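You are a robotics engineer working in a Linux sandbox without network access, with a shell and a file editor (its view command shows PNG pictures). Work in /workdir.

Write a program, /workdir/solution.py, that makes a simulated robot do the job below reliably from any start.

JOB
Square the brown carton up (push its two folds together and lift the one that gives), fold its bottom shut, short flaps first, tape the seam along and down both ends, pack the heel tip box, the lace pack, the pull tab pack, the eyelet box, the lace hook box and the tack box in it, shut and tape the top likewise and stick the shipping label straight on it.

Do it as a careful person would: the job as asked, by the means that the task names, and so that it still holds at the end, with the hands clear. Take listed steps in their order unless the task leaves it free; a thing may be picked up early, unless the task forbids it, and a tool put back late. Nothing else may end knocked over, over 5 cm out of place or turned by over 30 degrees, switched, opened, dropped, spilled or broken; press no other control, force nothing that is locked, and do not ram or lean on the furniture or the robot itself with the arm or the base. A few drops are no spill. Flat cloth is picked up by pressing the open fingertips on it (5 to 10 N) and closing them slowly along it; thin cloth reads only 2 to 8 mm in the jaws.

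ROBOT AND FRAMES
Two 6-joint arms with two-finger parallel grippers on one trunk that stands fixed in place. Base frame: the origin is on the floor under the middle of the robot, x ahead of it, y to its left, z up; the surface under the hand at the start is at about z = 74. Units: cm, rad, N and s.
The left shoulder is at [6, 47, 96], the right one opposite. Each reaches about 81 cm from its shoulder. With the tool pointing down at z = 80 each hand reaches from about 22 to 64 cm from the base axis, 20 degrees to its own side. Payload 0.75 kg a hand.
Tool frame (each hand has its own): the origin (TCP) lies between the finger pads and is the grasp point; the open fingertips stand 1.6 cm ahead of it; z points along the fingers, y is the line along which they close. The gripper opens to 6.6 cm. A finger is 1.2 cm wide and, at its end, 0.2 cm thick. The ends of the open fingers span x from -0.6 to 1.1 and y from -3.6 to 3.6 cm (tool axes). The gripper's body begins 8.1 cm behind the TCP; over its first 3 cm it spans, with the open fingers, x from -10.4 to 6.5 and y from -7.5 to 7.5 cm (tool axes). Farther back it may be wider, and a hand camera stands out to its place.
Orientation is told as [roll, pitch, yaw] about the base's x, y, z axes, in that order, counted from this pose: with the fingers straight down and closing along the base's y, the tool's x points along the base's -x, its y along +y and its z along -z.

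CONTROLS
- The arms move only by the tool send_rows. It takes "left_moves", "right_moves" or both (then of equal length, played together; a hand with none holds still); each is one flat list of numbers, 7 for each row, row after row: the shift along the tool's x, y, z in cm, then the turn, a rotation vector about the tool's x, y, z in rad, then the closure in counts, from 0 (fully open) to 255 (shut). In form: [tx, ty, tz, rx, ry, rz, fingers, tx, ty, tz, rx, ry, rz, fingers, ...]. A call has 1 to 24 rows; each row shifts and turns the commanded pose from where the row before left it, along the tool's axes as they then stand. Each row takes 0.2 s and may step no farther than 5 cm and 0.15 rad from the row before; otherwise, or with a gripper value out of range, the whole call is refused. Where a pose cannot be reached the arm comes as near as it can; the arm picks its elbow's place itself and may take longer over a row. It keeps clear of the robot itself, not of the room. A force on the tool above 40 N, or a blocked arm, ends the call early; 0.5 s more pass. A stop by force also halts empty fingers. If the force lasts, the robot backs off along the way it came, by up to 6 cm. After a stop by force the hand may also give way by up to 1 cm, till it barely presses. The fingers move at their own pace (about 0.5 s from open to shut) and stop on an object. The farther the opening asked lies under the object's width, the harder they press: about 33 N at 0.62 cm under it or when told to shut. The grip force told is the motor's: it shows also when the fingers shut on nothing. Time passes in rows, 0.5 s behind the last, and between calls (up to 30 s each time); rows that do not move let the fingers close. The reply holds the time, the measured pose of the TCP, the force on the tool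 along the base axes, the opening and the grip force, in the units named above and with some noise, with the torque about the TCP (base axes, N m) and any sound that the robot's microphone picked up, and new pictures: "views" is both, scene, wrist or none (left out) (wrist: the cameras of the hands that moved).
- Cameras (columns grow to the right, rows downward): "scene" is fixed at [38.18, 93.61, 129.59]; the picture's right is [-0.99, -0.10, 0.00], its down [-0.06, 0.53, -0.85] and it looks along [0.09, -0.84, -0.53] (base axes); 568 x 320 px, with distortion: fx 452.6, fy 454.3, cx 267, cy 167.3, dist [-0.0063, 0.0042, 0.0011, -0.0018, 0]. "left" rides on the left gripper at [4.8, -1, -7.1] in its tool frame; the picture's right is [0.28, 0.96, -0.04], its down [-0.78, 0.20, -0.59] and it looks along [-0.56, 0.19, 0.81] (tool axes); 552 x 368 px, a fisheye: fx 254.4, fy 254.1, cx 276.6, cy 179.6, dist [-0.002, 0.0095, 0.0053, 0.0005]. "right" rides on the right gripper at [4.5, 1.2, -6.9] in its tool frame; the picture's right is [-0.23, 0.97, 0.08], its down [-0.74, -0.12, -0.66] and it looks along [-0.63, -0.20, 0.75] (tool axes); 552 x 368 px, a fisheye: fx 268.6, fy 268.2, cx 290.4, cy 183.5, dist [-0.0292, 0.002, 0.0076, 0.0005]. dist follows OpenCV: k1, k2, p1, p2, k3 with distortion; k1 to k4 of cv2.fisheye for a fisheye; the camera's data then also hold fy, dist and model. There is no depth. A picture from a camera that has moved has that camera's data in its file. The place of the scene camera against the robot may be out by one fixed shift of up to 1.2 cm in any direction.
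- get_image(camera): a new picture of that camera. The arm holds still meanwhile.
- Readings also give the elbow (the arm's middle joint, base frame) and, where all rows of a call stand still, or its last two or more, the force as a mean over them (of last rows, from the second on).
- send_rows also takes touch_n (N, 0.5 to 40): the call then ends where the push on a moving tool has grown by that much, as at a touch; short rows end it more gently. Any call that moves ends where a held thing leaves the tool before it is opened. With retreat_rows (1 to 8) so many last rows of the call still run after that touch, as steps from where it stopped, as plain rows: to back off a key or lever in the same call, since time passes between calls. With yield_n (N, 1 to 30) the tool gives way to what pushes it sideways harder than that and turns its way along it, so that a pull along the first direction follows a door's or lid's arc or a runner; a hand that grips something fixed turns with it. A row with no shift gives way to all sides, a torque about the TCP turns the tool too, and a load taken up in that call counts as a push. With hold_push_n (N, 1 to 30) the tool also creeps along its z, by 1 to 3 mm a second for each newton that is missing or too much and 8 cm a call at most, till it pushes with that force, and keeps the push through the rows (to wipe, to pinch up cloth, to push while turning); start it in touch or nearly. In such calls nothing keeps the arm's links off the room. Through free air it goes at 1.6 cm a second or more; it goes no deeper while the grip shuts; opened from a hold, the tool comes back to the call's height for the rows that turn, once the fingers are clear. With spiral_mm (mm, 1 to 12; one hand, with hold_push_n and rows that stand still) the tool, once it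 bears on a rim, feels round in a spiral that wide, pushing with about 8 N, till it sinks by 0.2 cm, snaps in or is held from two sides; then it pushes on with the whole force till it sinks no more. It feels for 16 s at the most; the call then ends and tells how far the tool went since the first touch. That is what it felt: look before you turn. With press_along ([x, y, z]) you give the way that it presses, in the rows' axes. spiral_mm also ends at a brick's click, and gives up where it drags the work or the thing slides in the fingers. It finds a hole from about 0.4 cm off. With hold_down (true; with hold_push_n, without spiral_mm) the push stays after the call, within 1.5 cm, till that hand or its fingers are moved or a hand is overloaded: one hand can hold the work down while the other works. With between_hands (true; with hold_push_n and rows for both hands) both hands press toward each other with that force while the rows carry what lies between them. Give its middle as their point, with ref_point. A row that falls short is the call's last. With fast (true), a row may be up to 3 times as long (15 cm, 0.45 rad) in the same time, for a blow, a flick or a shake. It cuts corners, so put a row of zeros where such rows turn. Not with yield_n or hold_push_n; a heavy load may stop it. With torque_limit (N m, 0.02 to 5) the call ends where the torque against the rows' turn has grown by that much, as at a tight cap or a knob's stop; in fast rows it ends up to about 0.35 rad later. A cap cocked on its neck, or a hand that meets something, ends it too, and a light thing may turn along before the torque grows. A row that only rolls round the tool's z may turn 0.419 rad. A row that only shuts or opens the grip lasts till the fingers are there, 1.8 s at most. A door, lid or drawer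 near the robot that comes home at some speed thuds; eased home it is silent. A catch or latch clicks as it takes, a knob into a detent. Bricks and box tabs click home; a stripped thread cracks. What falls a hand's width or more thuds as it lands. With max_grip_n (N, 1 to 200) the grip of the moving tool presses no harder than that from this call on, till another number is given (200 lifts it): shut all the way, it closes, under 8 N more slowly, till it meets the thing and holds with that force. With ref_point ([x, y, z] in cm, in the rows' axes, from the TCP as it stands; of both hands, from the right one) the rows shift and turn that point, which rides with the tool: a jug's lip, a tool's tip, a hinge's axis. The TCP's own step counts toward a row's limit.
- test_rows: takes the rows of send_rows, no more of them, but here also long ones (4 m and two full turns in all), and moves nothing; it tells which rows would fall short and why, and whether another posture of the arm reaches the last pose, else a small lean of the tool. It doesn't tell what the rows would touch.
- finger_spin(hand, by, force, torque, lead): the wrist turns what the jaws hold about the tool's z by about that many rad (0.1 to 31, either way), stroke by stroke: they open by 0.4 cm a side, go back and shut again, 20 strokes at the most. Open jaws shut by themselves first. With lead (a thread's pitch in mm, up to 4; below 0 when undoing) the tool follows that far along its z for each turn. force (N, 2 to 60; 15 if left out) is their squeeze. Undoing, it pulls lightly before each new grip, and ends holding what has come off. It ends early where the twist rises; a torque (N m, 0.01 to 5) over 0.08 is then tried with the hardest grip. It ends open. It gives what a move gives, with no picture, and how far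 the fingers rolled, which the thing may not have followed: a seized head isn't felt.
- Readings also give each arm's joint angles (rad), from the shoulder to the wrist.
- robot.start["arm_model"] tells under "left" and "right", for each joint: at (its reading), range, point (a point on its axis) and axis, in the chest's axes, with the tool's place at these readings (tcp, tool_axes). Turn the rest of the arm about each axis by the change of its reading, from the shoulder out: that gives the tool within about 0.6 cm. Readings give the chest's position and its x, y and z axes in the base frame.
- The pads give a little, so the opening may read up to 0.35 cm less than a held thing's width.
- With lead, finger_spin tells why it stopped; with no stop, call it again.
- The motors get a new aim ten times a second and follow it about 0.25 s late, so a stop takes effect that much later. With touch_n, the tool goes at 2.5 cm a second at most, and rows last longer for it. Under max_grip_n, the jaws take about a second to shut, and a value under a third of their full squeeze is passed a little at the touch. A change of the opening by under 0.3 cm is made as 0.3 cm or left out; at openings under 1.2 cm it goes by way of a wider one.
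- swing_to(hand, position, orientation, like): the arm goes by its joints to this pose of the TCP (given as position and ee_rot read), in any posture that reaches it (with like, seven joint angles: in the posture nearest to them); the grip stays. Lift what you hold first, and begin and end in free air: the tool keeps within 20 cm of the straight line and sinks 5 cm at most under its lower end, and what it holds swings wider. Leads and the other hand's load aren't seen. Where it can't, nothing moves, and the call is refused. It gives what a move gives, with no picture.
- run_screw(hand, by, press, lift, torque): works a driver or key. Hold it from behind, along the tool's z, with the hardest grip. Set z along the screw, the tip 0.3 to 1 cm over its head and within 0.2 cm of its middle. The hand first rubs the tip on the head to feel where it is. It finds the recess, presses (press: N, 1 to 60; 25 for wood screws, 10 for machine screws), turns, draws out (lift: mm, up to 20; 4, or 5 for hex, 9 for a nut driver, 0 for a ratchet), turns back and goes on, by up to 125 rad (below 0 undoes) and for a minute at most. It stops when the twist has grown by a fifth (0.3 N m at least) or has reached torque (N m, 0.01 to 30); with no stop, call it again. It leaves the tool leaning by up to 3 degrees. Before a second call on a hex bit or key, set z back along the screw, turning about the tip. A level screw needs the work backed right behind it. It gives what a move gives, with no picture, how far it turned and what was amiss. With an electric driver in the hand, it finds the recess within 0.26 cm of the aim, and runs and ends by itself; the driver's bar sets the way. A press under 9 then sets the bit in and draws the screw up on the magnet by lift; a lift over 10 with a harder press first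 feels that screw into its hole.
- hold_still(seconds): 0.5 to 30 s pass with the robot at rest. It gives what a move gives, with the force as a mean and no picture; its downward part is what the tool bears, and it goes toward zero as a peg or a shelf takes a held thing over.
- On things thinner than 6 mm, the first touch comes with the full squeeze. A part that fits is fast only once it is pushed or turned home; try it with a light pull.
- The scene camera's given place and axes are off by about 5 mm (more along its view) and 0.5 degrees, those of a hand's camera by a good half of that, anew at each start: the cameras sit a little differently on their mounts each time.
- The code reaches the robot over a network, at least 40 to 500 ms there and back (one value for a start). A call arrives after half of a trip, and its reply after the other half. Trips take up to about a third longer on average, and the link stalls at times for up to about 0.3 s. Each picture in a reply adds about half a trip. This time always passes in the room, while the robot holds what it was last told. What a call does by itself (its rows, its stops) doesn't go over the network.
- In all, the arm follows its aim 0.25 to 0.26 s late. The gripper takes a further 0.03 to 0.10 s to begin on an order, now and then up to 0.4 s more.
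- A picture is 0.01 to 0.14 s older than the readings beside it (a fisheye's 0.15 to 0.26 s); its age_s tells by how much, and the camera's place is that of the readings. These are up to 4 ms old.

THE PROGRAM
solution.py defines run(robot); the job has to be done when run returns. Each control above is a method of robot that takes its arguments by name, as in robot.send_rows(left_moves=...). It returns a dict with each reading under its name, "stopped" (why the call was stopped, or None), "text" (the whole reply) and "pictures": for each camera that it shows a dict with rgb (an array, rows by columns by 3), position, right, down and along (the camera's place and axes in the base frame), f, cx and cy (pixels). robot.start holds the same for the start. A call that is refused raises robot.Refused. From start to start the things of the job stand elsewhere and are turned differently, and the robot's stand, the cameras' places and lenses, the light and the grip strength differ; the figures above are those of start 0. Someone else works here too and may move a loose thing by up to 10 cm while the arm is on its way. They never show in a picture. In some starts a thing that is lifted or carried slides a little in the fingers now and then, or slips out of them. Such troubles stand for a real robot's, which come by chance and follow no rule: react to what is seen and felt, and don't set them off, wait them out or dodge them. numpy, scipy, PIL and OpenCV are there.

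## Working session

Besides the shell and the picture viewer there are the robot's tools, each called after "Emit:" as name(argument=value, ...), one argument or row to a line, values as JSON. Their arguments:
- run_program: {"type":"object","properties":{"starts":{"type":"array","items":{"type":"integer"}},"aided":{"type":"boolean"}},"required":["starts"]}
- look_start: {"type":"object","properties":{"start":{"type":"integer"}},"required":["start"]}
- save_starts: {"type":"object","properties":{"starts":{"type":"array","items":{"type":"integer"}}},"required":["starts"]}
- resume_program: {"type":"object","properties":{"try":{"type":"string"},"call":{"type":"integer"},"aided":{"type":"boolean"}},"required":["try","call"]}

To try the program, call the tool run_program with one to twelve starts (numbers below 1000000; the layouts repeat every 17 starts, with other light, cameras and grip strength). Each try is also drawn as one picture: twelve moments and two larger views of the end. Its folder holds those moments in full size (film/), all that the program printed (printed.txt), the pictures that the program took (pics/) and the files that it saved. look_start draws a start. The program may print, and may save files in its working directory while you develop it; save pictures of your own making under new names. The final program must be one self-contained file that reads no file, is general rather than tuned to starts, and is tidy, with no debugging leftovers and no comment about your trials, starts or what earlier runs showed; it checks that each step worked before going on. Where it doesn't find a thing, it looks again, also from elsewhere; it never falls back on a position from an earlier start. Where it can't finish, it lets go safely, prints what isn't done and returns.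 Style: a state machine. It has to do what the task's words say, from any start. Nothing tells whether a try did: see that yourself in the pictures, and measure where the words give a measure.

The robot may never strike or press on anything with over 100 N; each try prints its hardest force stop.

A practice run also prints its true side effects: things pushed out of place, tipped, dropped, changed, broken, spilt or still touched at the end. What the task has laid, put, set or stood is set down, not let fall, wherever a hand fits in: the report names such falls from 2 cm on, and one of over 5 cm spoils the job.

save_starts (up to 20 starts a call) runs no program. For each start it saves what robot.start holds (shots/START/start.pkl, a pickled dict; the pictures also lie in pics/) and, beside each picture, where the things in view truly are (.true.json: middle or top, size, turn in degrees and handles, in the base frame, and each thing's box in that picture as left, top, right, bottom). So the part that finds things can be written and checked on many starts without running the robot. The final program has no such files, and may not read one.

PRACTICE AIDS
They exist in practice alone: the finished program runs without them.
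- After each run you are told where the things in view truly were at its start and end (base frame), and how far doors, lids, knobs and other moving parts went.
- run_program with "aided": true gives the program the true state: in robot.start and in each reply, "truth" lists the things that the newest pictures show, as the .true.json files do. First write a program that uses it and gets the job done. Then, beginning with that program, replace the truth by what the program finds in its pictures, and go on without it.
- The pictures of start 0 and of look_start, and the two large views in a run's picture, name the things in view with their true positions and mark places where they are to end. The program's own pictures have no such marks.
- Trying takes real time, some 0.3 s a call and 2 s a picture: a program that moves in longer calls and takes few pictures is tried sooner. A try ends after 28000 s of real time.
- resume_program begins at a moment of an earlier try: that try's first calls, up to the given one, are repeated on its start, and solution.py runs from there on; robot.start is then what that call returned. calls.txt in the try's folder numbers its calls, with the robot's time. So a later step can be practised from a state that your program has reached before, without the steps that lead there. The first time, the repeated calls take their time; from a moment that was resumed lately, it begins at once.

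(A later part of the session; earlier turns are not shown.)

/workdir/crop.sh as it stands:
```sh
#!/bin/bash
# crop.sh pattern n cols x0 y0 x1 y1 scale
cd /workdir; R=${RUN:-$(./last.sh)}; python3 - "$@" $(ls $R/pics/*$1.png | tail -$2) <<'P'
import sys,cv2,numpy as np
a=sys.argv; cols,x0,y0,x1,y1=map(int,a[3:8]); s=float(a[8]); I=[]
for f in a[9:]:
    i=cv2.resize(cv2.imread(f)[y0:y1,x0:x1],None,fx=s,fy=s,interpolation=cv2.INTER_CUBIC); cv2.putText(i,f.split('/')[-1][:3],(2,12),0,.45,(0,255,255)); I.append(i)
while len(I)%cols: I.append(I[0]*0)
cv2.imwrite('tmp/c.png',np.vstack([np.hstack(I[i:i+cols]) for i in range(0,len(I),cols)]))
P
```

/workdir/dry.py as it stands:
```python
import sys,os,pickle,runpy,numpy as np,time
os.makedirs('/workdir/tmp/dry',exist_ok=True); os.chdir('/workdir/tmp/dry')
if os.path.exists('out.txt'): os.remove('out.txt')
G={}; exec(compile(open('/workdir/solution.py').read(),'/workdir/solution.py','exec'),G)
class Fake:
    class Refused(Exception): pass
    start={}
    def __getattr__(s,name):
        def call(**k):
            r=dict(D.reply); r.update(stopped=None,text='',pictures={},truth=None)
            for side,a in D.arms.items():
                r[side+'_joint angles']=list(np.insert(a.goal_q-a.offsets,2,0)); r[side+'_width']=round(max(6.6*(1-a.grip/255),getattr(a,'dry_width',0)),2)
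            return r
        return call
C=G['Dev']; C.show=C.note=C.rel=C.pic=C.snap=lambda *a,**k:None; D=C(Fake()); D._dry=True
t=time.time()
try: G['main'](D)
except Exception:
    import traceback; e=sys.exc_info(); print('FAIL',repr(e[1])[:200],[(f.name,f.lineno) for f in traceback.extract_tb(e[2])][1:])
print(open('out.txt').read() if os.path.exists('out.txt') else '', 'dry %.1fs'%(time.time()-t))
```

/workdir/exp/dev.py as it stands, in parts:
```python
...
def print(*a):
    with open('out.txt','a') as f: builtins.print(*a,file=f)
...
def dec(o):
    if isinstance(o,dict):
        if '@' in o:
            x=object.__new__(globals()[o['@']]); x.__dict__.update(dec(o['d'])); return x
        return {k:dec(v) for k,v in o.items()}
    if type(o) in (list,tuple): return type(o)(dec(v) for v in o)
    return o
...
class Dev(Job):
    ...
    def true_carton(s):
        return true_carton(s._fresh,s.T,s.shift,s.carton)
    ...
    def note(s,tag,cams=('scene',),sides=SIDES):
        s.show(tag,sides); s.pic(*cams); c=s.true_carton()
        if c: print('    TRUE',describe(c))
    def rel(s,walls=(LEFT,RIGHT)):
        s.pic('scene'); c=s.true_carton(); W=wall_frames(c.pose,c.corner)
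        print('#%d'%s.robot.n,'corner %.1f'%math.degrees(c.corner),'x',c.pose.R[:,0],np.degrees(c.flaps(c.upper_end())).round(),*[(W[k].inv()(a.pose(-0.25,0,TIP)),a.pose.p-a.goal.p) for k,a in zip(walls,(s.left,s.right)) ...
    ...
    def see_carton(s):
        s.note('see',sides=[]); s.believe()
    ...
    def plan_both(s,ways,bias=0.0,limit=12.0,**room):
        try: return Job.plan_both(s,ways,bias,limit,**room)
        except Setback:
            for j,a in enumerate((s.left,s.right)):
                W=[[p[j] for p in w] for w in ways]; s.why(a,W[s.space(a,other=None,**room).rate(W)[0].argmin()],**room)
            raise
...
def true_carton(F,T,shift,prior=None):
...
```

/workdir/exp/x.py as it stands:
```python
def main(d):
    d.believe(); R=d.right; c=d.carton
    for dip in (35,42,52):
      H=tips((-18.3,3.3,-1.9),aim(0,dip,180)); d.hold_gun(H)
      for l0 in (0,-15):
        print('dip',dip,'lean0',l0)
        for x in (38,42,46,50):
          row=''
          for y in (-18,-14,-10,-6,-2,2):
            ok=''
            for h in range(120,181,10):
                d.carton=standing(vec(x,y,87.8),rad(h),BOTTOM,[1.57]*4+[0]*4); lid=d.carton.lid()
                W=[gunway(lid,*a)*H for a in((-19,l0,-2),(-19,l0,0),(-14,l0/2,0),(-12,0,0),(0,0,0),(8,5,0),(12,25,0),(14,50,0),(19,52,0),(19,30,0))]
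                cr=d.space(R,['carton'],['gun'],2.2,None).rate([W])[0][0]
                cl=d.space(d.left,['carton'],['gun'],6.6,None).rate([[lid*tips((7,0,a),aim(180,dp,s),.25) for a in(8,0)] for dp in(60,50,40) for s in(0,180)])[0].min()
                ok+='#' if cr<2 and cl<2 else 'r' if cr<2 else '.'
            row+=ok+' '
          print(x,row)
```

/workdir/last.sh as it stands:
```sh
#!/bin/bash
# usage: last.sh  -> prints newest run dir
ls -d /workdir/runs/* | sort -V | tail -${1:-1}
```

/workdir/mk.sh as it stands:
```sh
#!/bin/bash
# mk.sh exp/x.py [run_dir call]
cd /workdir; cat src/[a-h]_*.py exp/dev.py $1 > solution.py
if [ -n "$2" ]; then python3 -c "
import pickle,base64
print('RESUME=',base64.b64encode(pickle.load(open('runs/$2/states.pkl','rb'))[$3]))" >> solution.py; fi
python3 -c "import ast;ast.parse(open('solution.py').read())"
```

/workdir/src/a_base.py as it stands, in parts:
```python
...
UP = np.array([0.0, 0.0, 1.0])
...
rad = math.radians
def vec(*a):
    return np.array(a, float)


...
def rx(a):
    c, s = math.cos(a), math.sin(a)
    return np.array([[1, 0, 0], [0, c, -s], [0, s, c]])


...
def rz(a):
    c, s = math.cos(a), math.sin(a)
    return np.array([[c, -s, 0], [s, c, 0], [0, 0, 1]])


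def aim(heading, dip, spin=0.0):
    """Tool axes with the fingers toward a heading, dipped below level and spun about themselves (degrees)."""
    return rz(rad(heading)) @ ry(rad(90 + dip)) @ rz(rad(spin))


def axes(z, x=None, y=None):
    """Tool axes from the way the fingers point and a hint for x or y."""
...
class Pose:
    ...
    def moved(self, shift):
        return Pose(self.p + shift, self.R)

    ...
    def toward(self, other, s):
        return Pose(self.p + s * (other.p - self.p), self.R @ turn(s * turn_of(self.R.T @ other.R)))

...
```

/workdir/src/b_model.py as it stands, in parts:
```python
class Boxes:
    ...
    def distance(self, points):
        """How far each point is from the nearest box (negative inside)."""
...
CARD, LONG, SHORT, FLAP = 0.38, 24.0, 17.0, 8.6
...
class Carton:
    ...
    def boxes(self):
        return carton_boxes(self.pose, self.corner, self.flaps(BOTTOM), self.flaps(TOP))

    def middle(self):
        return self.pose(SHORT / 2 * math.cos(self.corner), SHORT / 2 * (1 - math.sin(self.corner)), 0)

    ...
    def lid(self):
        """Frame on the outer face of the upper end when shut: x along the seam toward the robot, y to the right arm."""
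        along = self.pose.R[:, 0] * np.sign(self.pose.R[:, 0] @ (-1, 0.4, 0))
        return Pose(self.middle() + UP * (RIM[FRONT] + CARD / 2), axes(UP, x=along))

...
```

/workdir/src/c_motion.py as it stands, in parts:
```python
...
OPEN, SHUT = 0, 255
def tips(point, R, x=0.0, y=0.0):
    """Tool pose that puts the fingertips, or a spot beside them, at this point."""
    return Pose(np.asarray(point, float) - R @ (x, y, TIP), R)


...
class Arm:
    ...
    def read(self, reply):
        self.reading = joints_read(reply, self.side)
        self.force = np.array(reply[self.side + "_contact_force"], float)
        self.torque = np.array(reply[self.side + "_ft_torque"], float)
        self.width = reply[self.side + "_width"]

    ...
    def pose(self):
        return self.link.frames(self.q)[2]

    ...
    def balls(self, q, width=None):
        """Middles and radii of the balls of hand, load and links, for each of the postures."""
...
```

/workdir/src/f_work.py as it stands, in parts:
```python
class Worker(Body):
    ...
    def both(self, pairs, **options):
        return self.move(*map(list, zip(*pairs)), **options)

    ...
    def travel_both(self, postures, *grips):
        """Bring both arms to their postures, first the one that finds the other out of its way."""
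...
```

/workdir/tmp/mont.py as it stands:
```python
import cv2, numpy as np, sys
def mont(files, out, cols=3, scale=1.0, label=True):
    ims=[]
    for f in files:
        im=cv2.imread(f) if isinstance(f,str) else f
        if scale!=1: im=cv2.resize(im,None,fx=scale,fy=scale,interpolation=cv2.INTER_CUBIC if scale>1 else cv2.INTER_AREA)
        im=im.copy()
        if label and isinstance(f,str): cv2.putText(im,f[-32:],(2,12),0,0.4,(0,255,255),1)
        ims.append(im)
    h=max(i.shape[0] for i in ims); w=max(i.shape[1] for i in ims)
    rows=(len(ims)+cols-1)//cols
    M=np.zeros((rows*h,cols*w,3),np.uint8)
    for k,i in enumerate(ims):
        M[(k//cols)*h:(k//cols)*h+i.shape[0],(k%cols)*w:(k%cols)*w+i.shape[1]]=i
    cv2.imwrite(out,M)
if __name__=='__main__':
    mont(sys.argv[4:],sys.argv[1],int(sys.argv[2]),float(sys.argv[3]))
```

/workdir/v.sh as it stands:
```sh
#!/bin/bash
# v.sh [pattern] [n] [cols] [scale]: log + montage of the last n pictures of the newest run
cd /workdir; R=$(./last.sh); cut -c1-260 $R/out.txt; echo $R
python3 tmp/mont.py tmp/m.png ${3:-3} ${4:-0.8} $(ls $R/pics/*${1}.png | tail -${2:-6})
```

View /workdir/tmp/m.png

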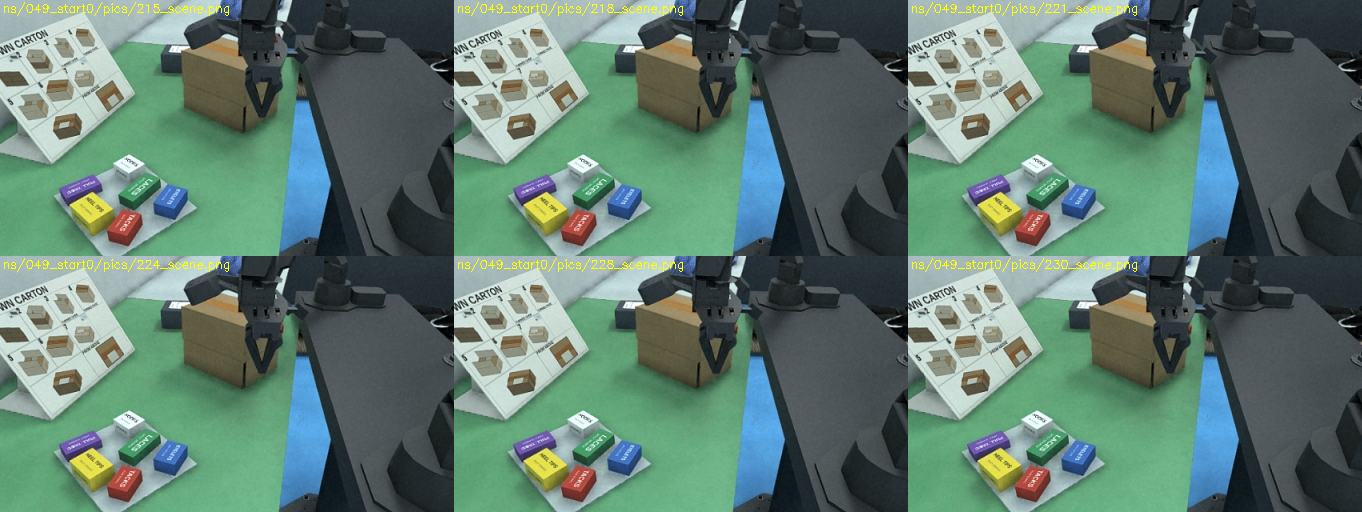

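```bash
cd /workdir && cat > exp/r2.py <<'E'
def main(d):
    d.see_carton(); c0=d.carton; lid=c0.lid()
    f0=Pose(c0.middle()-UP*1.5,axes(UP,x=-lid.R[:,0])); f1=Pose((44,0,f0.p[2]),rz(rad(-90)))
    def tipsat(f,loose,skews,dips,spins,lift=0):
        return tuple(f.moved(UP*lift)*tips((s*(LONG/2+CARD+loose),0,0),aim(90+90*s+k,dp,sp),0.25) for s,k,dp,sp in zip((-1,1),skews,dips,spins))
    opts=[(kl,kr,dl,s0,way) for kl in (0,-20,-35) for kr in(-30,-45) for dl in(10,25) for s0 in ((180,180),(0,0),(0,180),(180,0)) for way in(1,-1)]
    def seq(kl,kr,dl,s0,way):
        W=[tipsat(f0,l,(kl,kr),(dl,10),s0) for l in(3,.5,-1.2)]
        W+=[tipsat(f0.toward(f1,s),-1.2,(kl*(1-s),kr*(1-s)),(dl*(1-s)+10*s,10),s0,1.5) for s in(0,.33,.66,1)]
        W+=[tipsat(f1,-.3,(0,0),(10,10),s0)]
        for a,l in((0,0),(10,5),(45,8),(90,8),(135,7),(170,3),(180,0),(180,-5.6)):
            f=Pose(f1.p+UP*l,f1.R@rx(rad(a*way))); dp=np.interp(a,(0,45,135,180),(10,0,0,-12))
            W.append(tipsat(f,-1.2,(0,0),(dp,dp),s0))
        W.append(tipsat(f,4,(0,0),(dp,dp),s0,1))
        return W
    ways=[seq(*o) for o in opts]
    i,q=d.plan_both(ways,without=['carton'],width=3); w=ways[i]; print(opts[i],d.cost)
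    d.travel_both(q,SHUT)
    for j,p in enumerate(w[1:],1):
        assert d.both([p],pace=1.2)
        if j==7: d.both([((None,OPEN),(None,OPEN))]*2)
        if j in(2,3,6,7,9,11,13,14,15,16): d.note('s%d'%j)
E
./mk.sh exp/r2.py 049_start0 190 && python3 dry.py
```

```text
FAIL Setback('the hands have no room to work') [('main', 1114), ('plan_both', 1043), ('plan_both', 745)]
left cost [0.38] stretch [34. 37. 38. 38. 36. 37. 41. 41. 41. 40. 41. 41. 41. 41. 41. 42. 40.]
   slack [0.2  0.28 0.33 0.37 0.69 0.68 0.56 0.53 0.52 0.64 0.64 0.64 0.62 0.59 0.55 0.4  0.44] bend [0.6 0.6 0.5 0.5 0.8 1.  1.2 1.2 1.2 1.2 1.3 1.3 1.4 1.2 1.2 1.2 1.3]
   slack [ 0.17  0.23  0.28  0.32  0.42  0.49  0.56  0.53  0.52  0.43 -0.18 -0.96 -1.77 -2.34 -2.57 -2.69 -2.7 ] bend [-0.6 -0.6 -0.5 -0.5 -0.8 -1.  -1.2 -1.2 -1.2 -1.2 -1.3 -1.3 -1.4 -1.2 -1.2 -1.2 -1.3]
   free [2.3 4.  3.7 4.  4.  3.5 2.7 2.4 2.4 3.2 3.2 3.2 3.1 2.9 2.6 1.6 2.1]
right cost [44.41] stretch [54. 52. 51. 51. 48. 44. 41. 41. 41. 40. 41. 41. 41. 41. 41. 42. 40.]
   slack [0.22 0.27 0.31 0.34 0.42 0.49 0.56 0.52 0.52 0.64 0.63 0.63 0.61 0.59 0.53 0.39 0.39] bend [1.5 1.5 1.4 1.4 1.4 1.3 1.2 1.2 1.2 1.2 1.3 1.3 1.4 1.2 1.2 1.2 1.3]
   slack [ 0.22  0.27  0.31  0.34  0.42  0.49  0.52  0.48  0.49  0.38 -0.23 -1.01 -1.81 -2.39 -2.62 -2.73 -2.75] bend [-1.5 -1.5 -1.4 -1.4 -1.4 -1.3 -1.2 -1.2 -1.2 -1.2 -1.3 -1.3 -1.4 -1.2 -1.2 -1.2 -1.3]
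   free [ 1.   1.5  1.6  1.7  0.2 -1.2 -0.3 -1.6 -0.7  2.2  3.2  3.2  3.1  2.9  2.6  1.3 -0.6]
 dry 0.2s
```

```bash
cd /workdir && sed -i 's/f1=Pose((44,0,/f1=Pose((44,5,/; s/(dl,10)/(dl,20)/; s/10\*s,10)/20*s,20)/; s/(0,0),(10,10)/(0,0),(20,20)/; s/(10,0,0,-12)/(20,0,0,-20)/' exp/r2.py && ./mk.sh exp/r2.py 049_start0 190 && python3 dry.py
```

```text
(-35, -30, 25, (180, 180), 1) 2.5533188411686014
 dry 0.5s
```

Emit:
resume_program(
  try="049_start0",
  call=190,
  aided=true,
)

```text
start 0: the program ran to its end; ended at 336 s after 31 calls; force stops 0; side effects: none; picture: runs/050_start0/film.png
truly, at the start (base frame, cm): brown carton middle [41.6, 9.6, 74.2], turned -88.0 degrees; heel tip box middle [66.9, 41.7, 76.5], turned 143.0 degrees; brown carton inside top [37.1, 9.5, 82.9], turned -88.0 degrees; lace pack middle [59.4, 33.4, 75.9], turned 64.0 degrees; pull tab pack middle [72.6, 34.2, 75.8], turned 44.0 degrees; eyelet box middle [52.0, 36.4, 76.2], turned 74.0 degrees; lace hook box middle [63.9, 26.4, 76.2], turned 145.0 degrees; tack box middle [59.4, 44.3, 76.1], turned 78.0 degrees; shipping label middle [62.0, -42.8, 81.6], turned -89.0 degrees; brown carton back bottom flap middle [32.7, -7.7, 75.2], turned to 0.0 degrees (shut 90.0, open 0.0); brown carton front bottom flap middle [32.2, 9.3, 74.2], turned to 0.0 degrees (shut 90.0, open 0.0); brown carton left bottom flap middle [32.5, 12.8, 74.9], turned to 0.0 degrees (shut 90.0, open 0.0); brown carton back wall middle [42.1, -7.4, 75.2], turned to 178.0 degrees (shut 90.0, open 0.0); brown carton left wall middle [41.5, 13.1, 74.9], turned to 2.0 degrees (shut 90.0, open 0.0); brown carton back top flap middle [51.5, -7.1, 75.2], turned to 0.0 degrees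 (shut 90.0, open 0.0); brown carton front top flap middle [51.0, 9.9, 74.2], turned to 0.0 degrees (shut 90.0, open 0.0)
truly, at the end (base frame, cm): brown carton middle [25.4, -0.6, 87.7], turned -56.0 degrees; heel tip box middle [66.9, 41.7, 76.5], turned 143.0 degrees; brown carton inside top [32.6, 4.2, 92.1], turned -56.0 degrees; lace pack middle [59.4, 33.4, 75.9], turned 64.0 degrees; pull tab pack middle [72.6, 34.2, 75.8], turned 44.0 degrees; eyelet box middle [52.0, 36.4, 76.2], turned 74.0 degrees; lace hook box middle [63.9, 26.4, 76.2], turned 145.0 degrees; tack box middle [59.4, 44.3, 76.1], turned 78.0 degrees; shipping label middle [62.0, -42.8, 81.6], turned -89.0 degrees; brown carton right top flap middle [39.4, -5.9, 78.7], turned to 0.1 degrees (shut 90.0, open 0.0); brown carton right wall middle [39.4, -5.9, 87.7], turned to 89.9 degrees (shut 90.0, open 0.0); brown carton back top flap middle [39.8, 9.0, 78.3], turned to 0.4 degrees (shut 90.0, open 0.0); brown carton back wall middle [39.8, 9.1, 87.7], turned to 90.1 degrees (shut 90.0, open 0.0); brown carton right bottom flap middle [37.0, -2.3, 92.4], turned to 90.0 degrees (shut 90.0, open 0.0); brown carton left top flap middle [25.8, 14.3, 78.7], turned to 0.0 degrees (shut 90.0, open 0.0); brown carton left wall middle [25.8, 14.3, 87.7], turned to 89.9 degrees (shut 90.0, open 0.0)
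truly, parts that move: brown carton back bottom flap turns from 90 (shut) to 0 (open) degrees: 0 at the start, 0 to 90.3 on the way, 90.2 at the end; brown carton front bottom flap turns from 90 (shut) to 0 (open) degrees: 0 at the start, 0 to 90.2 on the way, 90.2 at the end; brown carton left bottom flap turns from 90 (shut) to 0 (open) degrees: 0 at the start, 0 to 90 on the way, 90 at the end; brown carton back wall turns from 90 (shut) to 0 (open) degrees: 178 at the start, 90.1 to 178 on the way, 90.1 at the end; brown carton left wall turns from 90 (shut) to 0 (open) degrees: 2 at the start, 2 to 89.9 on the way, 89.9 at the end; brown carton back top flap turns from 90 (shut) to 0 (open) degrees: 0 at the start, -0.6 to 0.4 on the way, 0.4 at the end; brown carton front top flap turns from 90 (shut) to 0 (open) degrees: 0 at the start, 0 to 0 on the way, 0 at the end; brown carton left top flap turns from 90 (shut) to 0 (open) degrees: -0 at the start, -0 to -0 on the way, 0 at the end
```

```bash
cd /workdir && ./v.sh scene 9 3 0.7
```

```text
    TRUE mid[43.  -9.7 87.8] x[ 0.81 -0.59  0.  ] z[-0. -0. -1.] corner 89.9 flaps[90 90 90 90  1  0 -1  0]
(-35, -30, 25, (180, 180), 1) 2.6137862186395546
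#196 s2 l tip[32.9 -2.9 85.6] e[-1.01  0.07 -0.48] er[ 1.1 -0.3 -1.4] F[-20.  23.   7.] w0.0
#196 s2 r tip[ 53.4 -18.   86.4] e[ 1.31 -1.7   0.36] er[-0.1 -0.7 -2.9] F[33. -5. -7.] w0.0
    TRUE mid[ 43.3 -10.4  87.8] x[ 0.81 -0.58  0.  ] z[ 0. -0. -1.] corner 89.9 flaps[90 90 90 90  1  0  0  0]
#198 s3 l tip[32.8 -2.8 86.2] e[-1.06  0.19 -1.29] er[ 2.2  0.2 -1.5] F[-10.   6. -10.] w0.0
#198 s3 r tip[ 53.4 -18.   88. ] e[ 1.26 -1.68  0.39] er[ 0.2 -0.4 -2.9] F[32. -4. -6.] w0.0
    TRUE mid[ 43.3 -10.2  89. ] x[ 0.81 -0.58  0.04] z[ 0.03 -0.02 -1.  ] corner 89.9 flaps[90 90 90 90  1  0  0  0]
#202 s6 l tip[44.1 16.3 87.4] e[ 0.15  0.05 -0.14] er[-0.1  0.2  0.1] F[-12.   2.   6.] w0.0
#202 s6 r tip[43.8 -6.7 87.5] e[-0.15 -0.41 -0.05] er[-0.   0.3  0.2] F[12.  5. -8.] w0.0
    TRUE mid[34.9  2.5 87.8] x[ 0.59 -0.81 -0.  ] z[-0.  0. -1.] corner 89.9 flaps[90 90 90 90  1  0  0  0]
#205 s7 l tip[44.  17.2 86. ] e[ 0.01  0.04 -0.09] er[-0.2  0.  -0.2] F[-3. -1.  4.] w6.6
#205 s7 r tip[43.8 -7.6 85.7] e[-0.15 -0.44 -0.4 ] er[-0.1  0.6 -0. ] F[ 0. -0.  4.] w6.57
    TRUE mid[33.8  3.2 87.8] x[ 0.55 -0.83 -0.  ] z[-0.  0. -1.] corner 89.9 flaps[90 90 90 90  1  0  0  0]
#208 s9 l tip[44.2 16.4 91.2] e[0.17 0.1  0.15] er[0.  0.1 0. ] F[11. -4. -8.] w6.6
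#208 s9 r tip[43.8 -6.5 90.7] e[-0.2  -0.23 -0.33] er[-0.1  0.5  0.1] F[12.  6. -8.] w6.57
    TRUE mid[33.4  4.1 87.9] x[ 0.56 -0.83  0.01] z[ 0.01 -0.   -1.  ] corner 89.9 flaps[90 90 90 90  1  0  0  0]
#211 s11 l tip[44.4 16.3 94.5] e[0.16 0.13 0.15] er[-0.6  0.   0. ] F[-4. -0. -2.] w6.6
#211 s11 r tip[44.  -6.4 93.9] e[-0.2  -0.22 -0.41] er[-0.1  1.1  0.1] F[-2. -1. -4.] w6.57
    TRUE mid[33.4  4.1 87.8] x[ 0.56 -0.83 -0.  ] z[-0.  0. -1.] corner 89.9 flaps[90 90 90 90  1  0  0  0]
#214 s13 l tip[44.1 16.3 89.6] e[0.05 0.14 0.03] er[-0.1  0.4  0.1] F[ 2.  1. -9.] w6.6
#214 s13 r tip[43.8 -6.2 89.6] e[-0.24 -0.08  0.02] er[-0.1  0.3  0. ] F[ 1. -1. -8.] w6.57
    TRUE mid[33.3  4.1 87.8] x[ 0.56 -0.83 -0.  ] z[-0.  0. -1.] corner 89.9 flaps[90 90 90 90  1  0  0  0]
#216 s14 l tip[44.2 16.2 86.6] e[0.19 0.13 0.09] er[-0.1 -0.   0. ] F[3. 1. 5.] w6.6
#216 s14 r tip[43.8 -6.3 86.3] e[-0.22 -0.2  -0.26] er[-0.2  0.7 -0.3] F[ 4. -1.  4.] w6.57
    TRUE mid[33.3  4.2 87.8] x[ 0.56 -0.83 -0.  ] z[-0.  0. -1.] corner 89.9 flaps[90 90 90 90  1  0  0  0]
#218 s15 l tip[44.  16.2 81. ] e[0.04 0.1  0.11] er[0.  0.1 0. ] F[-12.   3.   7.] w6.6
#218 s15 r tip[43.6 -6.2 80.6] e[-0.37 -0.12 -0.35] er[-0.2  0.6  0.1] F[-10.  -6.   7.] w6.57
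    TRUE mid[33.4  4.2 87.8] x[ 0.56 -0.83  0.  ] z[-0. -0. -1.] corner 89.9 flaps[90 90 90 90  1  0  0  0]
#220 s16 l tip[44.1 21.4 82.2] e[0.11 0.14 0.25] er[-0.2 -0.1  0. ] F[ 12.  -3. -11.] w6.6
#220 s16 r tip[ 43.8 -11.5  81.8] e[-0.15 -0.16 -0.13] er[-0.2  0.2  0.2] F[ 10.   6. -10.] w6.57
    TRUE mid[33.4  4.2 87.8] x[ 0.56 -0.83  0.  ] z[-0. -0. -1.] corner 89.9 flaps[90 90 90 90  1  0  0  0]
/workdir/runs/050_start0
```

View /workdir/tmp/m.png

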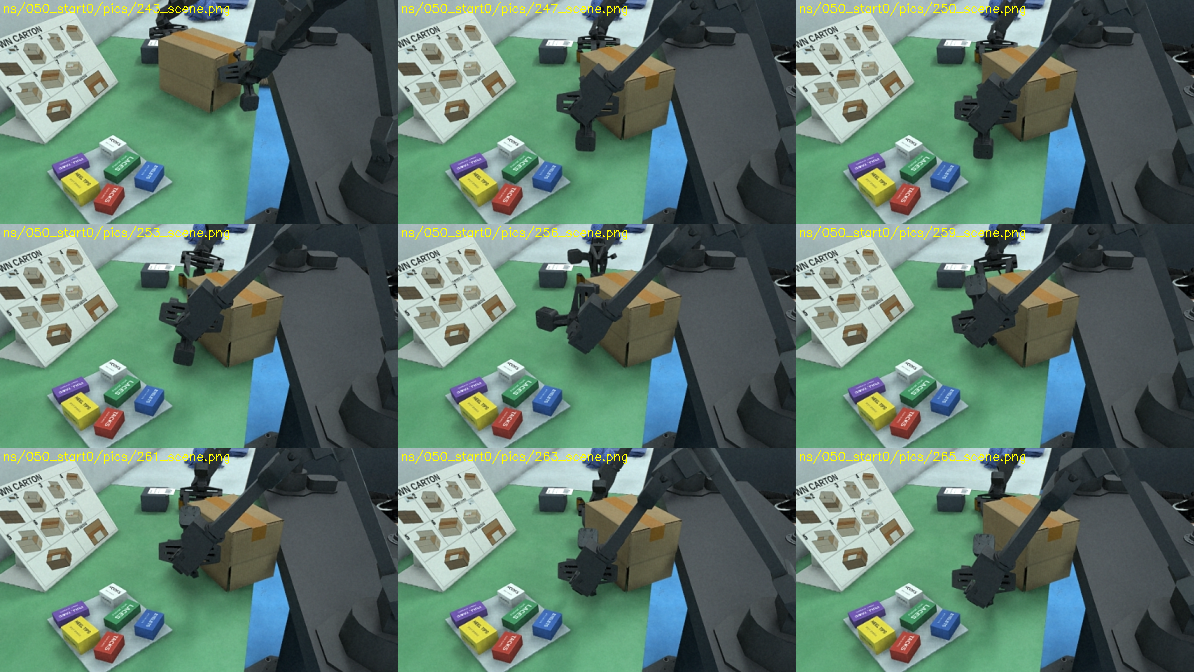

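```bash
cd /workdir && cat > exp/r3.py <<'E'
def main(d):
    d.see_carton(); c0=d.carton; lid=c0.lid()
    f0=Pose(c0.middle()-UP*3.0,axes(UP,x=-lid.R[:,0])); f1=Pose((44,5,f0.p[2]),rz(rad(-90)))
    def tipsat(f,loose,skews,dips,spins,lift=0):
        return tuple(f.moved(UP*lift)*tips((s*(LONG/2+CARD+loose),0,0),aim(90+90*s+k,dp,sp),0.25) for s,k,dp,sp in zip((-1,1),skews,dips,spins))
    kl,kr,dl,s0=-35,-30,15,(180,180)
    W=[tipsat(f0,l,(kl,kr),(dl,20),s0) for l in(3,.5,-.8)]
    W+=[tipsat(f0.toward(f1,s),-.8,(kl*(1-s),kr*(1-s)),(dl*(1-s)+20*s,20),s0,2.5) for s in np.linspace(0,1,9)]
    i,q=d.plan_both([W],without=['carton'],width=3,limit=40); print(d.cost)
    d.travel_both(q,SHUT)
    for p in W[1:]:
        assert d.both([p],pace=1.2); d.rel()
E
./mk.sh exp/r3.py 049_start0 190 && python3 dry.py
```

```text
3.882362318364648
 dry 0.2s
```

Emit:
resume_program(
  try="049_start0",
  call=190,
  aided=true,
)

```text
start 0: the program ran to its end; ended at 322 s after 26 calls; force stops 0; side effects: order carton right is still touched; picture: runs/051_start0/film.png
truly, at the start (base frame, cm): brown carton middle [41.6, 9.6, 74.2], turned -88.0 degrees; heel tip box middle [66.9, 41.7, 76.5], turned 143.0 degrees; brown carton inside top [37.1, 9.5, 82.9], turned -88.0 degrees; lace pack middle [59.4, 33.4, 75.9], turned 64.0 degrees; pull tab pack middle [72.6, 34.2, 75.8], turned 44.0 degrees; eyelet box middle [52.0, 36.4, 76.2], turned 74.0 degrees; lace hook box middle [63.9, 26.4, 76.2], turned 145.0 degrees; tack box middle [59.4, 44.3, 76.1], turned 78.0 degrees; shipping label middle [62.0, -42.8, 81.6], turned -89.0 degrees; brown carton back bottom flap middle [32.7, -7.7, 75.2], turned to 0.0 degrees (shut 90.0, open 0.0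); brown carton front bottom flap middle [32.2, 9.3, 74.2], turned to 0.0 degrees (shut 90.0, open 0.0); brown carton left bottom flap middle [32.5, 12.8, 74.9], turned to 0.0 degrees (shut 90.0, open 0.0); brown carton back wall middle [42.1, -7.4, 75.2], turned to 178.0 degrees (shut 90.0, open 0.0); brown carton left wall middle [41.5, 13.1, 74.9], turned to 2.0 degrees (shut 90.0, open 0.0); brown carton back top flap middle [51.5, -7.1, 75.2], turned to 0.0 degrees (shut 90.0, open 0.0); brown carton front top flap middle [51.0, 9.9, 74.2], turned to 0.0 degrees (shut 90.0, open 0.0)
truly, at the end (base frame, cm): brown carton middle [27.3, 0.0, 87.7], turned -66.0 degrees; heel tip box middle [66.9, 41.7, 76.5], turned 143.0 degrees; brown carton inside top [35.2, 3.5, 92.1], turned -66.0 degrees; lace pack middle [59.4, 33.4, 75.9], turned 64.0 degrees; pull tab pack middle [72.6, 34.2, 75.8], turned 44.0 degrees; eyelet box middle [52.0, 36.4, 76.2], turned 74.0 degrees; lace hook box middle [63.9, 26.4, 76.2], turned 145.0 degrees; tack box middle [59.4, 44.3, 76.1], turned 78.0 degrees; shipping label middle [62.0, -42.8, 81.6], turned -89.0 degrees; brown carton right wall middle [40.2, -7.6, 87.7], turned to 89.9 degrees (shut 90.0, open 0.0); brown carton right bottom flap middle [38.4, -3.7, 92.4], turned to 90.0 degrees (shut 90.0, open 0.0); brown carton right top flap middle [40.2, -7.7, 78.7], turned to -0.0 degrees (shut 90.0, open 0.0); brown carton back wall middle [43.2, 7.0, 87.7], turned to 90.1 degrees (shut 90.0, open 0.0); brown carton left wall middle [30.3, 14.6, 87.7], turned to 89.9 degrees (shut 90.0, open 0.0); brown carton left bottom flap middle [32.1, 10.7, 92.4], turned to 90.0 degrees (shut 90.0, open 0.0); brown carton back bottom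 flap middle [39.2, 5.3, 92.7], turned to 90.2 degrees (shut 90.0, open 0.0)
truly, parts that move: brown carton back bottom flap turns from 90 (shut) to 0 (open) degrees: 0 at the start, 0 to 90.3 on the way, 90.2 at the end; brown carton front bottom flap turns from 90 (shut) to 0 (open) degrees: 0 at the start, 0 to 90.2 on the way, 90.2 at the end; brown carton left bottom flap turns from 90 (shut) to 0 (open) degrees: 0 at the start, 0 to 90 on the way, 90 at the end; brown carton back wall turns from 90 (shut) to 0 (open) degrees: 178 at the start, 90.1 to 178 on the way, 90.1 at the end; brown carton left wall turns from 90 (shut) to 0 (open) degrees: 2 at the start, 2 to 89.9 on the way, 89.9 at the end; brown carton back top flap turns from 90 (shut) to 0 (open) degrees: 0 at the start, -0.2 to 0 on the way, -0.1 at the end; brown carton front top flap turns from 90 (shut) to 0 (open) degrees: 0 at the start, 0 to 1.2 on the way, 1.2 at the end; brown carton right wall turns from 90 (shut) to 0 (open) degrees: 89.9 at the start, 89.9 to 89.9 on the way, 89.9 at the end
```

```bash
cd /workdir && ./v.sh scene 9 3 0.7
```

```text
    TRUE mid[43.  -9.6 87.8] x[ 0.81 -0.59 -0.  ] z[-0.  0. -1.] corner 89.9 flaps[90 90 90 90  1  0 -1  0]
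3.8984969663419355
#196 corner 89.9 x [ 0.81 -0.59 -0.  ] [90. 90. 90. 90.] (array([-0.1 ,  0.96,  3.48]), array([-0.09,  0.13,  0.02])) (array([-0.11,  0.77,  3.48]), array([-0.07,  0.  , -0.03]))
#198 corner 89.9 x [ 0.82 -0.58 -0.  ] [90. 90. 90. 90.] (array([-0.15,  0.63,  3.42]), array([-0.95, -0.15,  0.07])) (array([-0.01,  0.6 ,  3.21]), array([ 0.96, -1.17,  0.26]))
#200 corner 89.9 x [ 0.82 -0.58 -0.02] [90. 90. 90. 90.] (array([-0.19,  0.67,  3.59]), array([-0.95,  0.01, -0.88])) (array([-0.1 ,  0.58,  2.1 ]), array([ 0.9 , -1.16,  0.08]))
#202 corner 89.9 x [ 0.74 -0.67 -0.03] [90. 90. 90. 90.] (array([-0.11,  0.58,  3.55]), array([-0.62, -0.07, -0.63])) (array([-0.04,  0.65,  1.93]), array([ 1.01, -1.5 ,  0.08]))
#204 corner 89.9 x [ 0.65 -0.76 -0.03] [90. 90. 90. 90.] (array([-0.13,  0.61,  3.55]), array([-0.5 ,  0.16, -0.74])) (array([0.  , 0.66, 1.81]), array([ 0.98, -1.47,  0.08]))
#206 corner 89.9 x [ 0.56 -0.83 -0.  ] [90. 90. 90. 90.] (array([-2.  ,  0.64,  1.49]), array([-0.23,  0.13, -0.49])) (array([1.7 , 0.63, 0.93]), array([ 0.99, -1.66,  0.04]))
#208 corner 89.9 x [ 0.47 -0.88 -0.  ] [90. 90. 90. 90.] (array([-4.51,  0.63,  1.41]), array([-0.08,  0.42, -0.4 ])) (array([4.1 , 0.72, 0.92]), array([ 1.06, -1.51,  0.04]))
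#210 corner 89.9 x [ 0.38 -0.93 -0.  ] [90. 90. 90. 90.] (array([-6.27,  0.68,  1.23]), array([-0.1 ,  0.5 , -0.23])) (array([5.81, 0.62, 1.13]), array([ 1.08, -1.39, -0.17]))
#212 corner 89.9 x [ 0.26 -0.97 -0.  ] [90. 90. 90. 90.] (array([-7.7 ,  0.64,  1.09]), array([ 0.16,  0.57, -0.11])) (array([7.27, 0.61, 1.19]), array([ 0.87, -1.45, -0.22]))
#214 corner 89.9 x [ 0.3  -0.95 -0.  ] [90. 90. 90. 90.] (array([-10.27,  -1.55,   0.91]), array([-0.12,  0.04,  0.07])) (array([5.7 , 0.64, 1.02]), array([-0.06, -0.36, -0.05]))
#216 corner 89.9 x [ 0.41 -0.91 -0.  ] [90. 90. 90. 90.] (array([-12.63,  -3.19,   0.88]), array([-0.12,  0.08,  0.08])) (array([2.86, 0.64, 1.02]), array([-0.19, -0.31, -0.06]))
/workdir/runs/051_start0
```

```bash
cd /workdir && ./crop.sh scene 9 5 200 0 420 230 1.3
```

```text
(no output)
```

View /workdir/tmp/c.png

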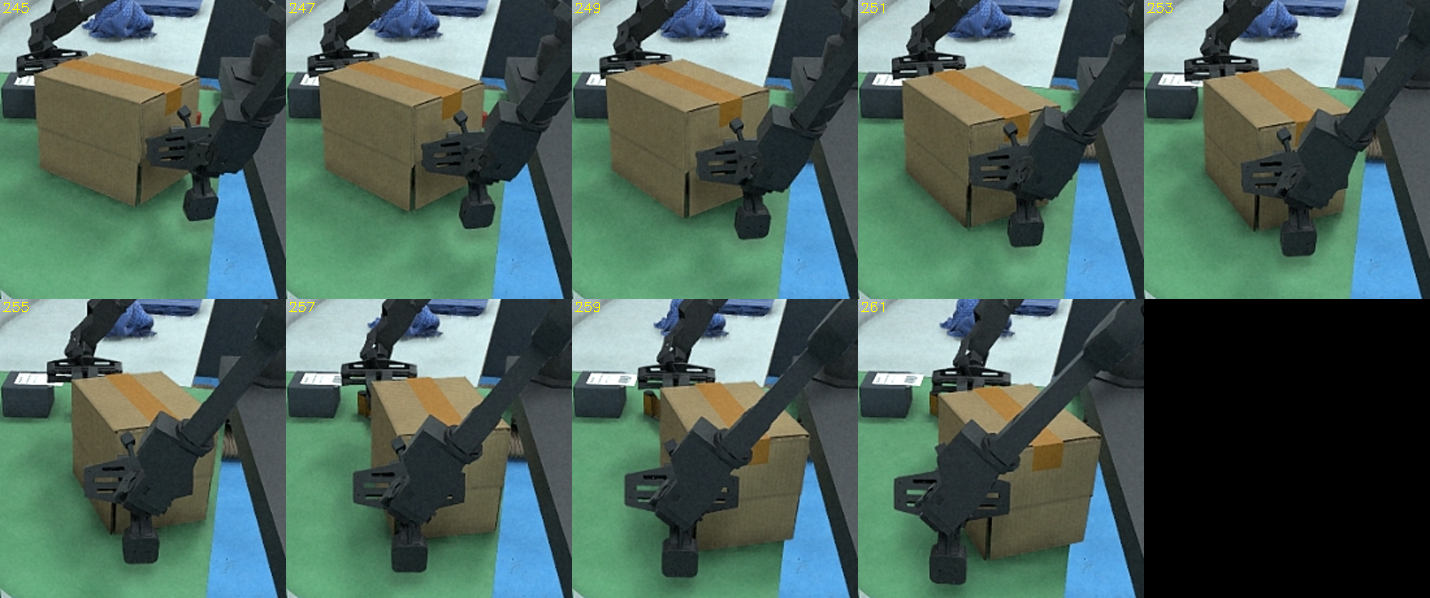

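```bash
cd /workdir && sed -i 's/s0,1.5) for/s0,0) for/; s/if j in(2,3,6,7,9,11,13,14,15,16): d.note(.s%d.%j)/d.rel()/' exp/r2.py && ./mk.sh exp/r2.py 049_start0 190 && python3 dry.py
```

```text
(-35, -30, 25, (180, 180), 1) 2.5525387211750052
 dry 0.5s
```

Emit:
resume_program(
  try="049_start0",
  call=190,
  aided=true,
)

```text
start 0: the program ran to its end; ended at 337 s after 37 calls; force stops 0; side effects: none; picture: runs/052_start0/film.png
truly, at the start (base frame, cm): brown carton middle [41.6, 9.6, 74.2], turned -88.0 degrees; heel tip box middle [66.9, 41.7, 76.5], turned 143.0 degrees; brown carton inside top [37.1, 9.5, 82.9], turned -88.0 degrees; lace pack middle [59.4, 33.4, 75.9], turned 64.0 degrees; pull tab pack middle [72.6, 34.2, 75.8], turned 44.0 degrees; eyelet box middle [52.0, 36.4, 76.2], turned 74.0 degrees; lace hook box middle [63.9, 26.4, 76.2], turned 145.0 degrees; tack box middle [59.4, 44.3, 76.1], turned 78.0 degrees; shipping label middle [62.0, -42.8, 81.6], turned -89.0 degrees; brown carton back bottom flap middle [32.7, -7.7, 75.2], turned to 0.0 degrees (shut 90.0, open 0.0); brown carton front bottom flap middle [32.2, 9.3, 74.2], turned to 0.0 degrees (shut 90.0, open 0.0); brown carton left bottom flap middle [32.5, 12.8, 74.9], turned to 0.0 degrees (shut 90.0, open 0.0); brown carton back wall middle [42.1, -7.4, 75.2], turned to 178.0 degrees (shut 90.0, open 0.0); brown carton left wall middle [41.5, 13.1, 74.9], turned to 2.0 degrees (shut 90.0, open 0.0); brown carton back top flap middle [51.5, -7.1, 75.2], turned to 0.0 degrees (shut 90.0, open 0.0); brown carton front top flap middle [51.0, 9.9, 74.2], turned to 0.0 degrees (shut 90.0, open 0.0)
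truly, at the end (base frame, cm): brown carton middle [25.1, -0.6, 87.7], turned -57.0 degrees; heel tip box middle [66.9, 41.7, 76.5], turned 143.0 degrees; brown carton inside top [32.4, 4.1, 92.1], turned -57.0 degrees; lace pack middle [59.4, 33.4, 75.9], turned 64.0 degrees; pull tab pack middle [72.6, 34.2, 75.8], turned 44.0 degrees; eyelet box middle [52.0, 36.4, 76.2], turned 74.0 degrees; lace hook box middle [63.9, 26.4, 76.2], turned 145.0 degrees; tack box middle [59.4, 44.3, 76.1], turned 78.0 degrees; shipping label middle [62.0, -42.8, 81.6], turned -89.0 degrees; brown carton right top flap middle [39.0, -6.2, 78.7], turned to 0.0 degrees (shut 90.0, open 0.0); brown carton right wall middle [39.0, -6.1, 87.7], turned to 89.9 degrees (shut 90.0, open 0.0); brown carton back top flap middle [39.8, 8.8, 78.3], turned to 0.1 degrees (shut 90.0, open 0.0); brown carton back wall middle [39.8, 8.8, 87.7], turned to 90.1 degrees (shut 90.0, open 0.0); brown carton right bottom flap middle [36.7, -2.5, 92.4], turned to 90.0 degrees (shut 90.0, open 0.0); brown carton left top flap middle [25.9, 14.4, 78.7], turned to -0.0 degrees (shut 90.0, open 0.0); brown carton left wall middle [25.9, 14.4, 87.7], turned to 89.9 degrees (shut 90.0, open 0.0)
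truly, parts that move: brown carton back bottom flap turns from 90 (shut) to 0 (open) degrees: 0 at the start, 0 to 90.3 on the way, 90.2 at the end; brown carton front bottom flap turns from 90 (shut) to 0 (open) degrees: 0 at the start, 0 to 90.2 on the way, 90.2 at the end; brown carton left bottom flap turns from 90 (shut) to 0 (open) degrees: 0 at the start, 0 to 90 on the way, 90 at the end; brown carton back wall turns from 90 (shut) to 0 (open) degrees: 178 at the start, 90.1 to 178 on the way, 90.1 at the end; brown carton left wall turns from 90 (shut) to 0 (open) degrees: 2 at the start, 2 to 89.9 on the way, 89.9 at the end; brown carton back top flap turns from 90 (shut) to 0 (open) degrees: 0 at the start, -0.2 to 0.1 on the way, 0.1 at the end; brown carton front top flap turns from 90 (shut) to 0 (open) degrees: 0 at the start, 0 to 1.2 on the way, 0.7 at the end; brown carton right wall turns from 90 (shut) to 0 (open) degrees: 89.9 at the start, 89.9 to 89.9 on the way, 89.9 at the end
```

```bash
cd /workdir && ./v.sh scene 9 3 0.7 | sed 's/array//g; s/\[90. 90. 90. 90.\]//'
```

```text
    TRUE mid[43.  -9.6 87.8] x[ 0.81 -0.59 -0.  ] z[-0.  0. -1.] corner 89.9 flaps[90 90 90 90  1  0 -1  0]
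(-35, -30, 25, (180, 180), 1) 2.548722746242373
#196 corner 89.9 x [ 0.81 -0.59 -0.  ]  (([-0.11,  1.  ,  1.97]), ([-0.1 ,  0.09, -0.01])) (([-0.11,  0.77,  1.92]), ([-0.06,  0.01,  0.03]))
#198 corner 89.9 x [ 0.82 -0.58  0.  ]  (([0.01, 0.79, 2.51]), ([-1.12,  0.04, -0.53])) (([-0.36,  0.54,  1.73]), ([ 1.3 , -1.65,  0.34]))
#200 corner 89.9 x [ 0.82 -0.58  0.  ]  (([0.06, 0.76, 2.52]), ([-1.15, -0.02, -0.54])) (([-0.36,  0.54,  1.72]), ([ 1.29, -1.63,  0.34]))
#202 corner 89.9 x [ 0.6 -0.8  0. ]  (([-1.14,  0.74,  2.59]), ([-0.46,  0.21, -0.61])) (([0.87, 0.64, 1.96]), ([ 1.5 , -2.07,  0.02]))
#204 corner 89.9 x [ 0.34 -0.94 -0.  ]  (([-7.32,  0.69,  2.48]), ([-0.03,  0.73, -0.48])) (([7.13, 0.68, 2.11]), ([ 1.44, -1.95, -0.14]))
#206 corner 89.9 x [ 0.57 -0.82  0.  ]  (([-15.5 ,  -6.06,   2.05]), ([ 0.05, -0.02, -0.09])) (([2.22, 0.61, 1.91]), ([-0.09, -0.42,  0.07]))
#209 corner 89.9 x [ 0.53 -0.85 -0.  ]  (([-16.2 ,  -5.61,   2.31]), ([-0.05,  0.08, -0.35])) (([2.84, 2.41, 1.9 ]), ([-0.19, -0.43,  0.07]))
#211 corner 89.9 x [ 0.53 -0.85 -0.  ]  (([-15.8 ,  -7.02,   2.23]), ([ 0.02,  0.11, -0.26])) (([3.18, 2.45, 2.1 ]), ([-0.15, -0.64, -0.14]))
#213 corner 89.9 x [ 0.54 -0.84 -0.  ]  (([-15.9 ,  -7.54,  -3.29]), ([0.11, 0.05, 0.26])) (([ 3.32,  2.46, -2.83]), ([-0.11, -0.34, -0.21]))
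#215 corner 89.9 x [ 0.54 -0.84 -0.  ]  (([-15.97,  -7.71,  -6.19]), ([-0.03,  0.13,  0.02])) (([ 3.59,  2.48, -5.82]), ([-0.2 , -0.29, -0.34]))
#217 corner 89.9 x [ 0.54 -0.84 -0.  ]  (([-16.22,  -7.85,  -6.59]), ([0.12, 0.14, 0.06])) (([ 3.83,  2.57, -6.21]), ([-0.09, -0.24, -0.32]))
#219 corner 89.9 x [ 0.54 -0.84 -0.  ]  (([-16.18,  -7.82,  -6.12]), ([0.21, 0.14, 0.23])) (([ 3.79,  2.49, -5.69]), ([-0.03, -0.2 , -0.19]))
#221 corner 89.9 x [ 0.54 -0.84 -0.  ]  (([-15.78,  -7.74,  -2.02]), ([0.1 , 0.13, 0.02])) (([ 3.59,  2.02, -2.07]), ([-0.18, -0.04,  0.06]))
#223 corner 89.9 x [ 0.54 -0.84 -0.  ]  (([-15.67,  -7.83,   0.93]), ([0.13, 0.09, 0.08])) (([3.29, 2.1 , 1.3 ]), ([-0.33, -0.25, -0.28]))
#225 corner 89.9 x [ 0.54 -0.84  0.  ]  (([-15.63,  -7.96,   6.47]), ([0.1 , 0.08, 0.16])) (([3.27, 2.15, 7.06]), ([-0.32, -0.19, -0.42]))
#227 corner 89.9 x [ 0.54 -0.84  0.  ]  (([-18.44,  -3.47,   5.36]), ([0.06, 0.17, 0.25])) (([0.67, 6.69, 5.75]), ([-0.09, -0.21, -0.11]))
/workdir/runs/052_start0
```

```bash
cd /workdir && cat > tmp/L.py <<'E'
import sys,glob,os,pickle
_src=''.join(open(f).read() for f in sorted(glob.glob('/workdir/src/[a-h]_*.py'))+['/workdir/exp/dev.py'])
open('/workdir/tmp/all.py','w').write(_src)
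exec(compile(_src,'/workdir/tmp/all.py','exec'))
del print
E
cat > tmp/p1.py <<'E'
from L import *
im=np.full((700,1400,3),255,np.uint8)
for j,r in enumerate(('051','052')):
    P=pickle.load(open(f'/workdir/runs/{r}_start0/pics.pkl','rb')); T={}
    f=lambda p:np.int32(np.c_[350+700*j-p[...,1].ravel()*11,780-p[...,0].ravel()*11])
    for x in range(10,70,10): cv2.polylines(im,[f(np.array([[x,-30],[x,30]]))],0,(220,220,220)); cv2.putText(im,str(x),tuple(f(vec(x,30))[0]),0,.4,0)
    for y in range(-30,31,10): cv2.polylines(im,[f(np.array([[10,y],[70,y]]))],0,(220,220,220)); cv2.putText(im,str(y),tuple(f(vec(10,y))[0]),0,.4,0)
    for i,p in enumerate(P[:12 if j==0 else 7]):
        F={t['name']:t for t in p['truth']}; T.update(F); c=true_carton(F,T,vec(.74,0,.1),dec(p['carton']))
        col=tuple(int(v) for v in cv2.applyColorMap(np.uint8([[i*22]]),cv2.COLORMAP_JET)[0,0])
        cv2.polylines(im,[f(c.pose(np.array([[12.4,8.9,0],[-12.4,8.9,0],[-12.4,-8.9,0],[12.4,-8.9,0]])))],1,col)
        A=dec(p['arms']); o=[]
        for a in A.values():
            cv2.circle(im,tuple(f(a.pose(0,0,1.6))[0]),3,col,-1); b,rr=a.balls(a.q); D=c.boxes().distance(b)-rr; o+=[D[14:].argmin()+14,D[14:].min().round(1)]
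        print(r,i,c.middle(),c.pose.R[:,2],o)
cv2.imwrite('/workdir/tmp/m.png',im)
E
cd tmp && python3 p1.py
```

```text
051 0 [42.98 -9.66 87.8 ] [-0.  0. -1.] [np.int64(22), np.float64(32.1), np.int64(28), np.float64(9.2)]
051 1 [42.99 -9.66 87.8 ] [-0.  0. -1.] [np.int64(16), np.float64(3.3), np.int64(16), np.float64(3.2)]
051 2 [ 42.98 -10.41  87.8 ] [ 0.  0. -1.] [np.int64(16), np.float64(2.8), np.int64(16), np.float64(2.8)]
051 3 [ 43.02 -10.35  89.25] [-0.01  0.02 -1.  ] [np.int64(16), np.float64(2.8), np.int64(16), np.float64(2.7)]
051 4 [43.34 -8.69 89.27] [-0.02  0.03 -1.  ] [np.int64(16), np.float64(3.2), np.int64(16), np.float64(3.0)]
051 5 [43.5  -6.75 89.17] [-0.02  0.03 -1.  ] [np.int64(16), np.float64(3.5), np.int64(16), np.float64(3.3)]
051 6 [42.24 -5.99 87.8 ] [-0. -0. -1.] [np.int64(16), np.float64(3.7), np.int64(16), np.float64(3.6)]
051 7 [40.19 -4.87 87.79] [ 0.  0. -1.] [np.int64(16), np.float64(3.9), np.int64(16), np.float64(3.8)]
051 8 [38.56 -3.26 87.8 ] [-0.  0. -1.] [np.int64(16), np.float64(4.1), np.int64(16), np.float64(3.9)]
051 9 [37.05 -1.05 87.8 ] [ 0.  0. -1.] [np.int64(16), np.float64(4.4), np.int64(16), np.float64(4.1)]
051 10 [35.84  1.61 87.8 ] [ 0.  0. -1.] [np.int64(17), np.float64(2.9), np.int64(16), np.float64(3.9)]
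051 11 [35.99  3.49 87.8 ] [-0. -0. -1.] [np.int64(17), np.float64(3.9), np.int64(16), np.float64(3.4)]
052 0 [42.98 -9.66 87.8 ] [-0.  0. -1.] [np.int64(22), np.float64(32.1), np.int64(28), np.float64(9.2)]
052 1 [42.99 -9.66 87.8 ] [-0.  0. -1.] [np.int64(16), np.float64(2.8), np.int64(16), np.float64(3.2)]
052 2 [ 43.3  -10.34  87.84] [ 0. -0. -1.] [np.int64(16), np.float64(2.4), np.int64(16), np.float64(2.7)]
052 3 [ 43.27 -10.34  87.84] [ 0. -0. -1.] [np.int64(16), np.float64(2.4), np.int64(16), np.float64(2.7)]
052 4 [43.09 -6.38 87.8 ] [-0. -0. -1.] [np.int64(16), np.float64(3.2), np.int64(16), np.float64(3.4)]
052 5 [37.6  -3.06 87.8 ] [-0.  0. -1.] [np.int64(16), np.float64(4.1), np.int64(16), np.float64(4.0)]
052 6 [34.79  2.47 87.8 ] [-0. -0. -1.] [np.int64(17), np.float64(7.3), np.int64(16), np.float64(2.7)]
```

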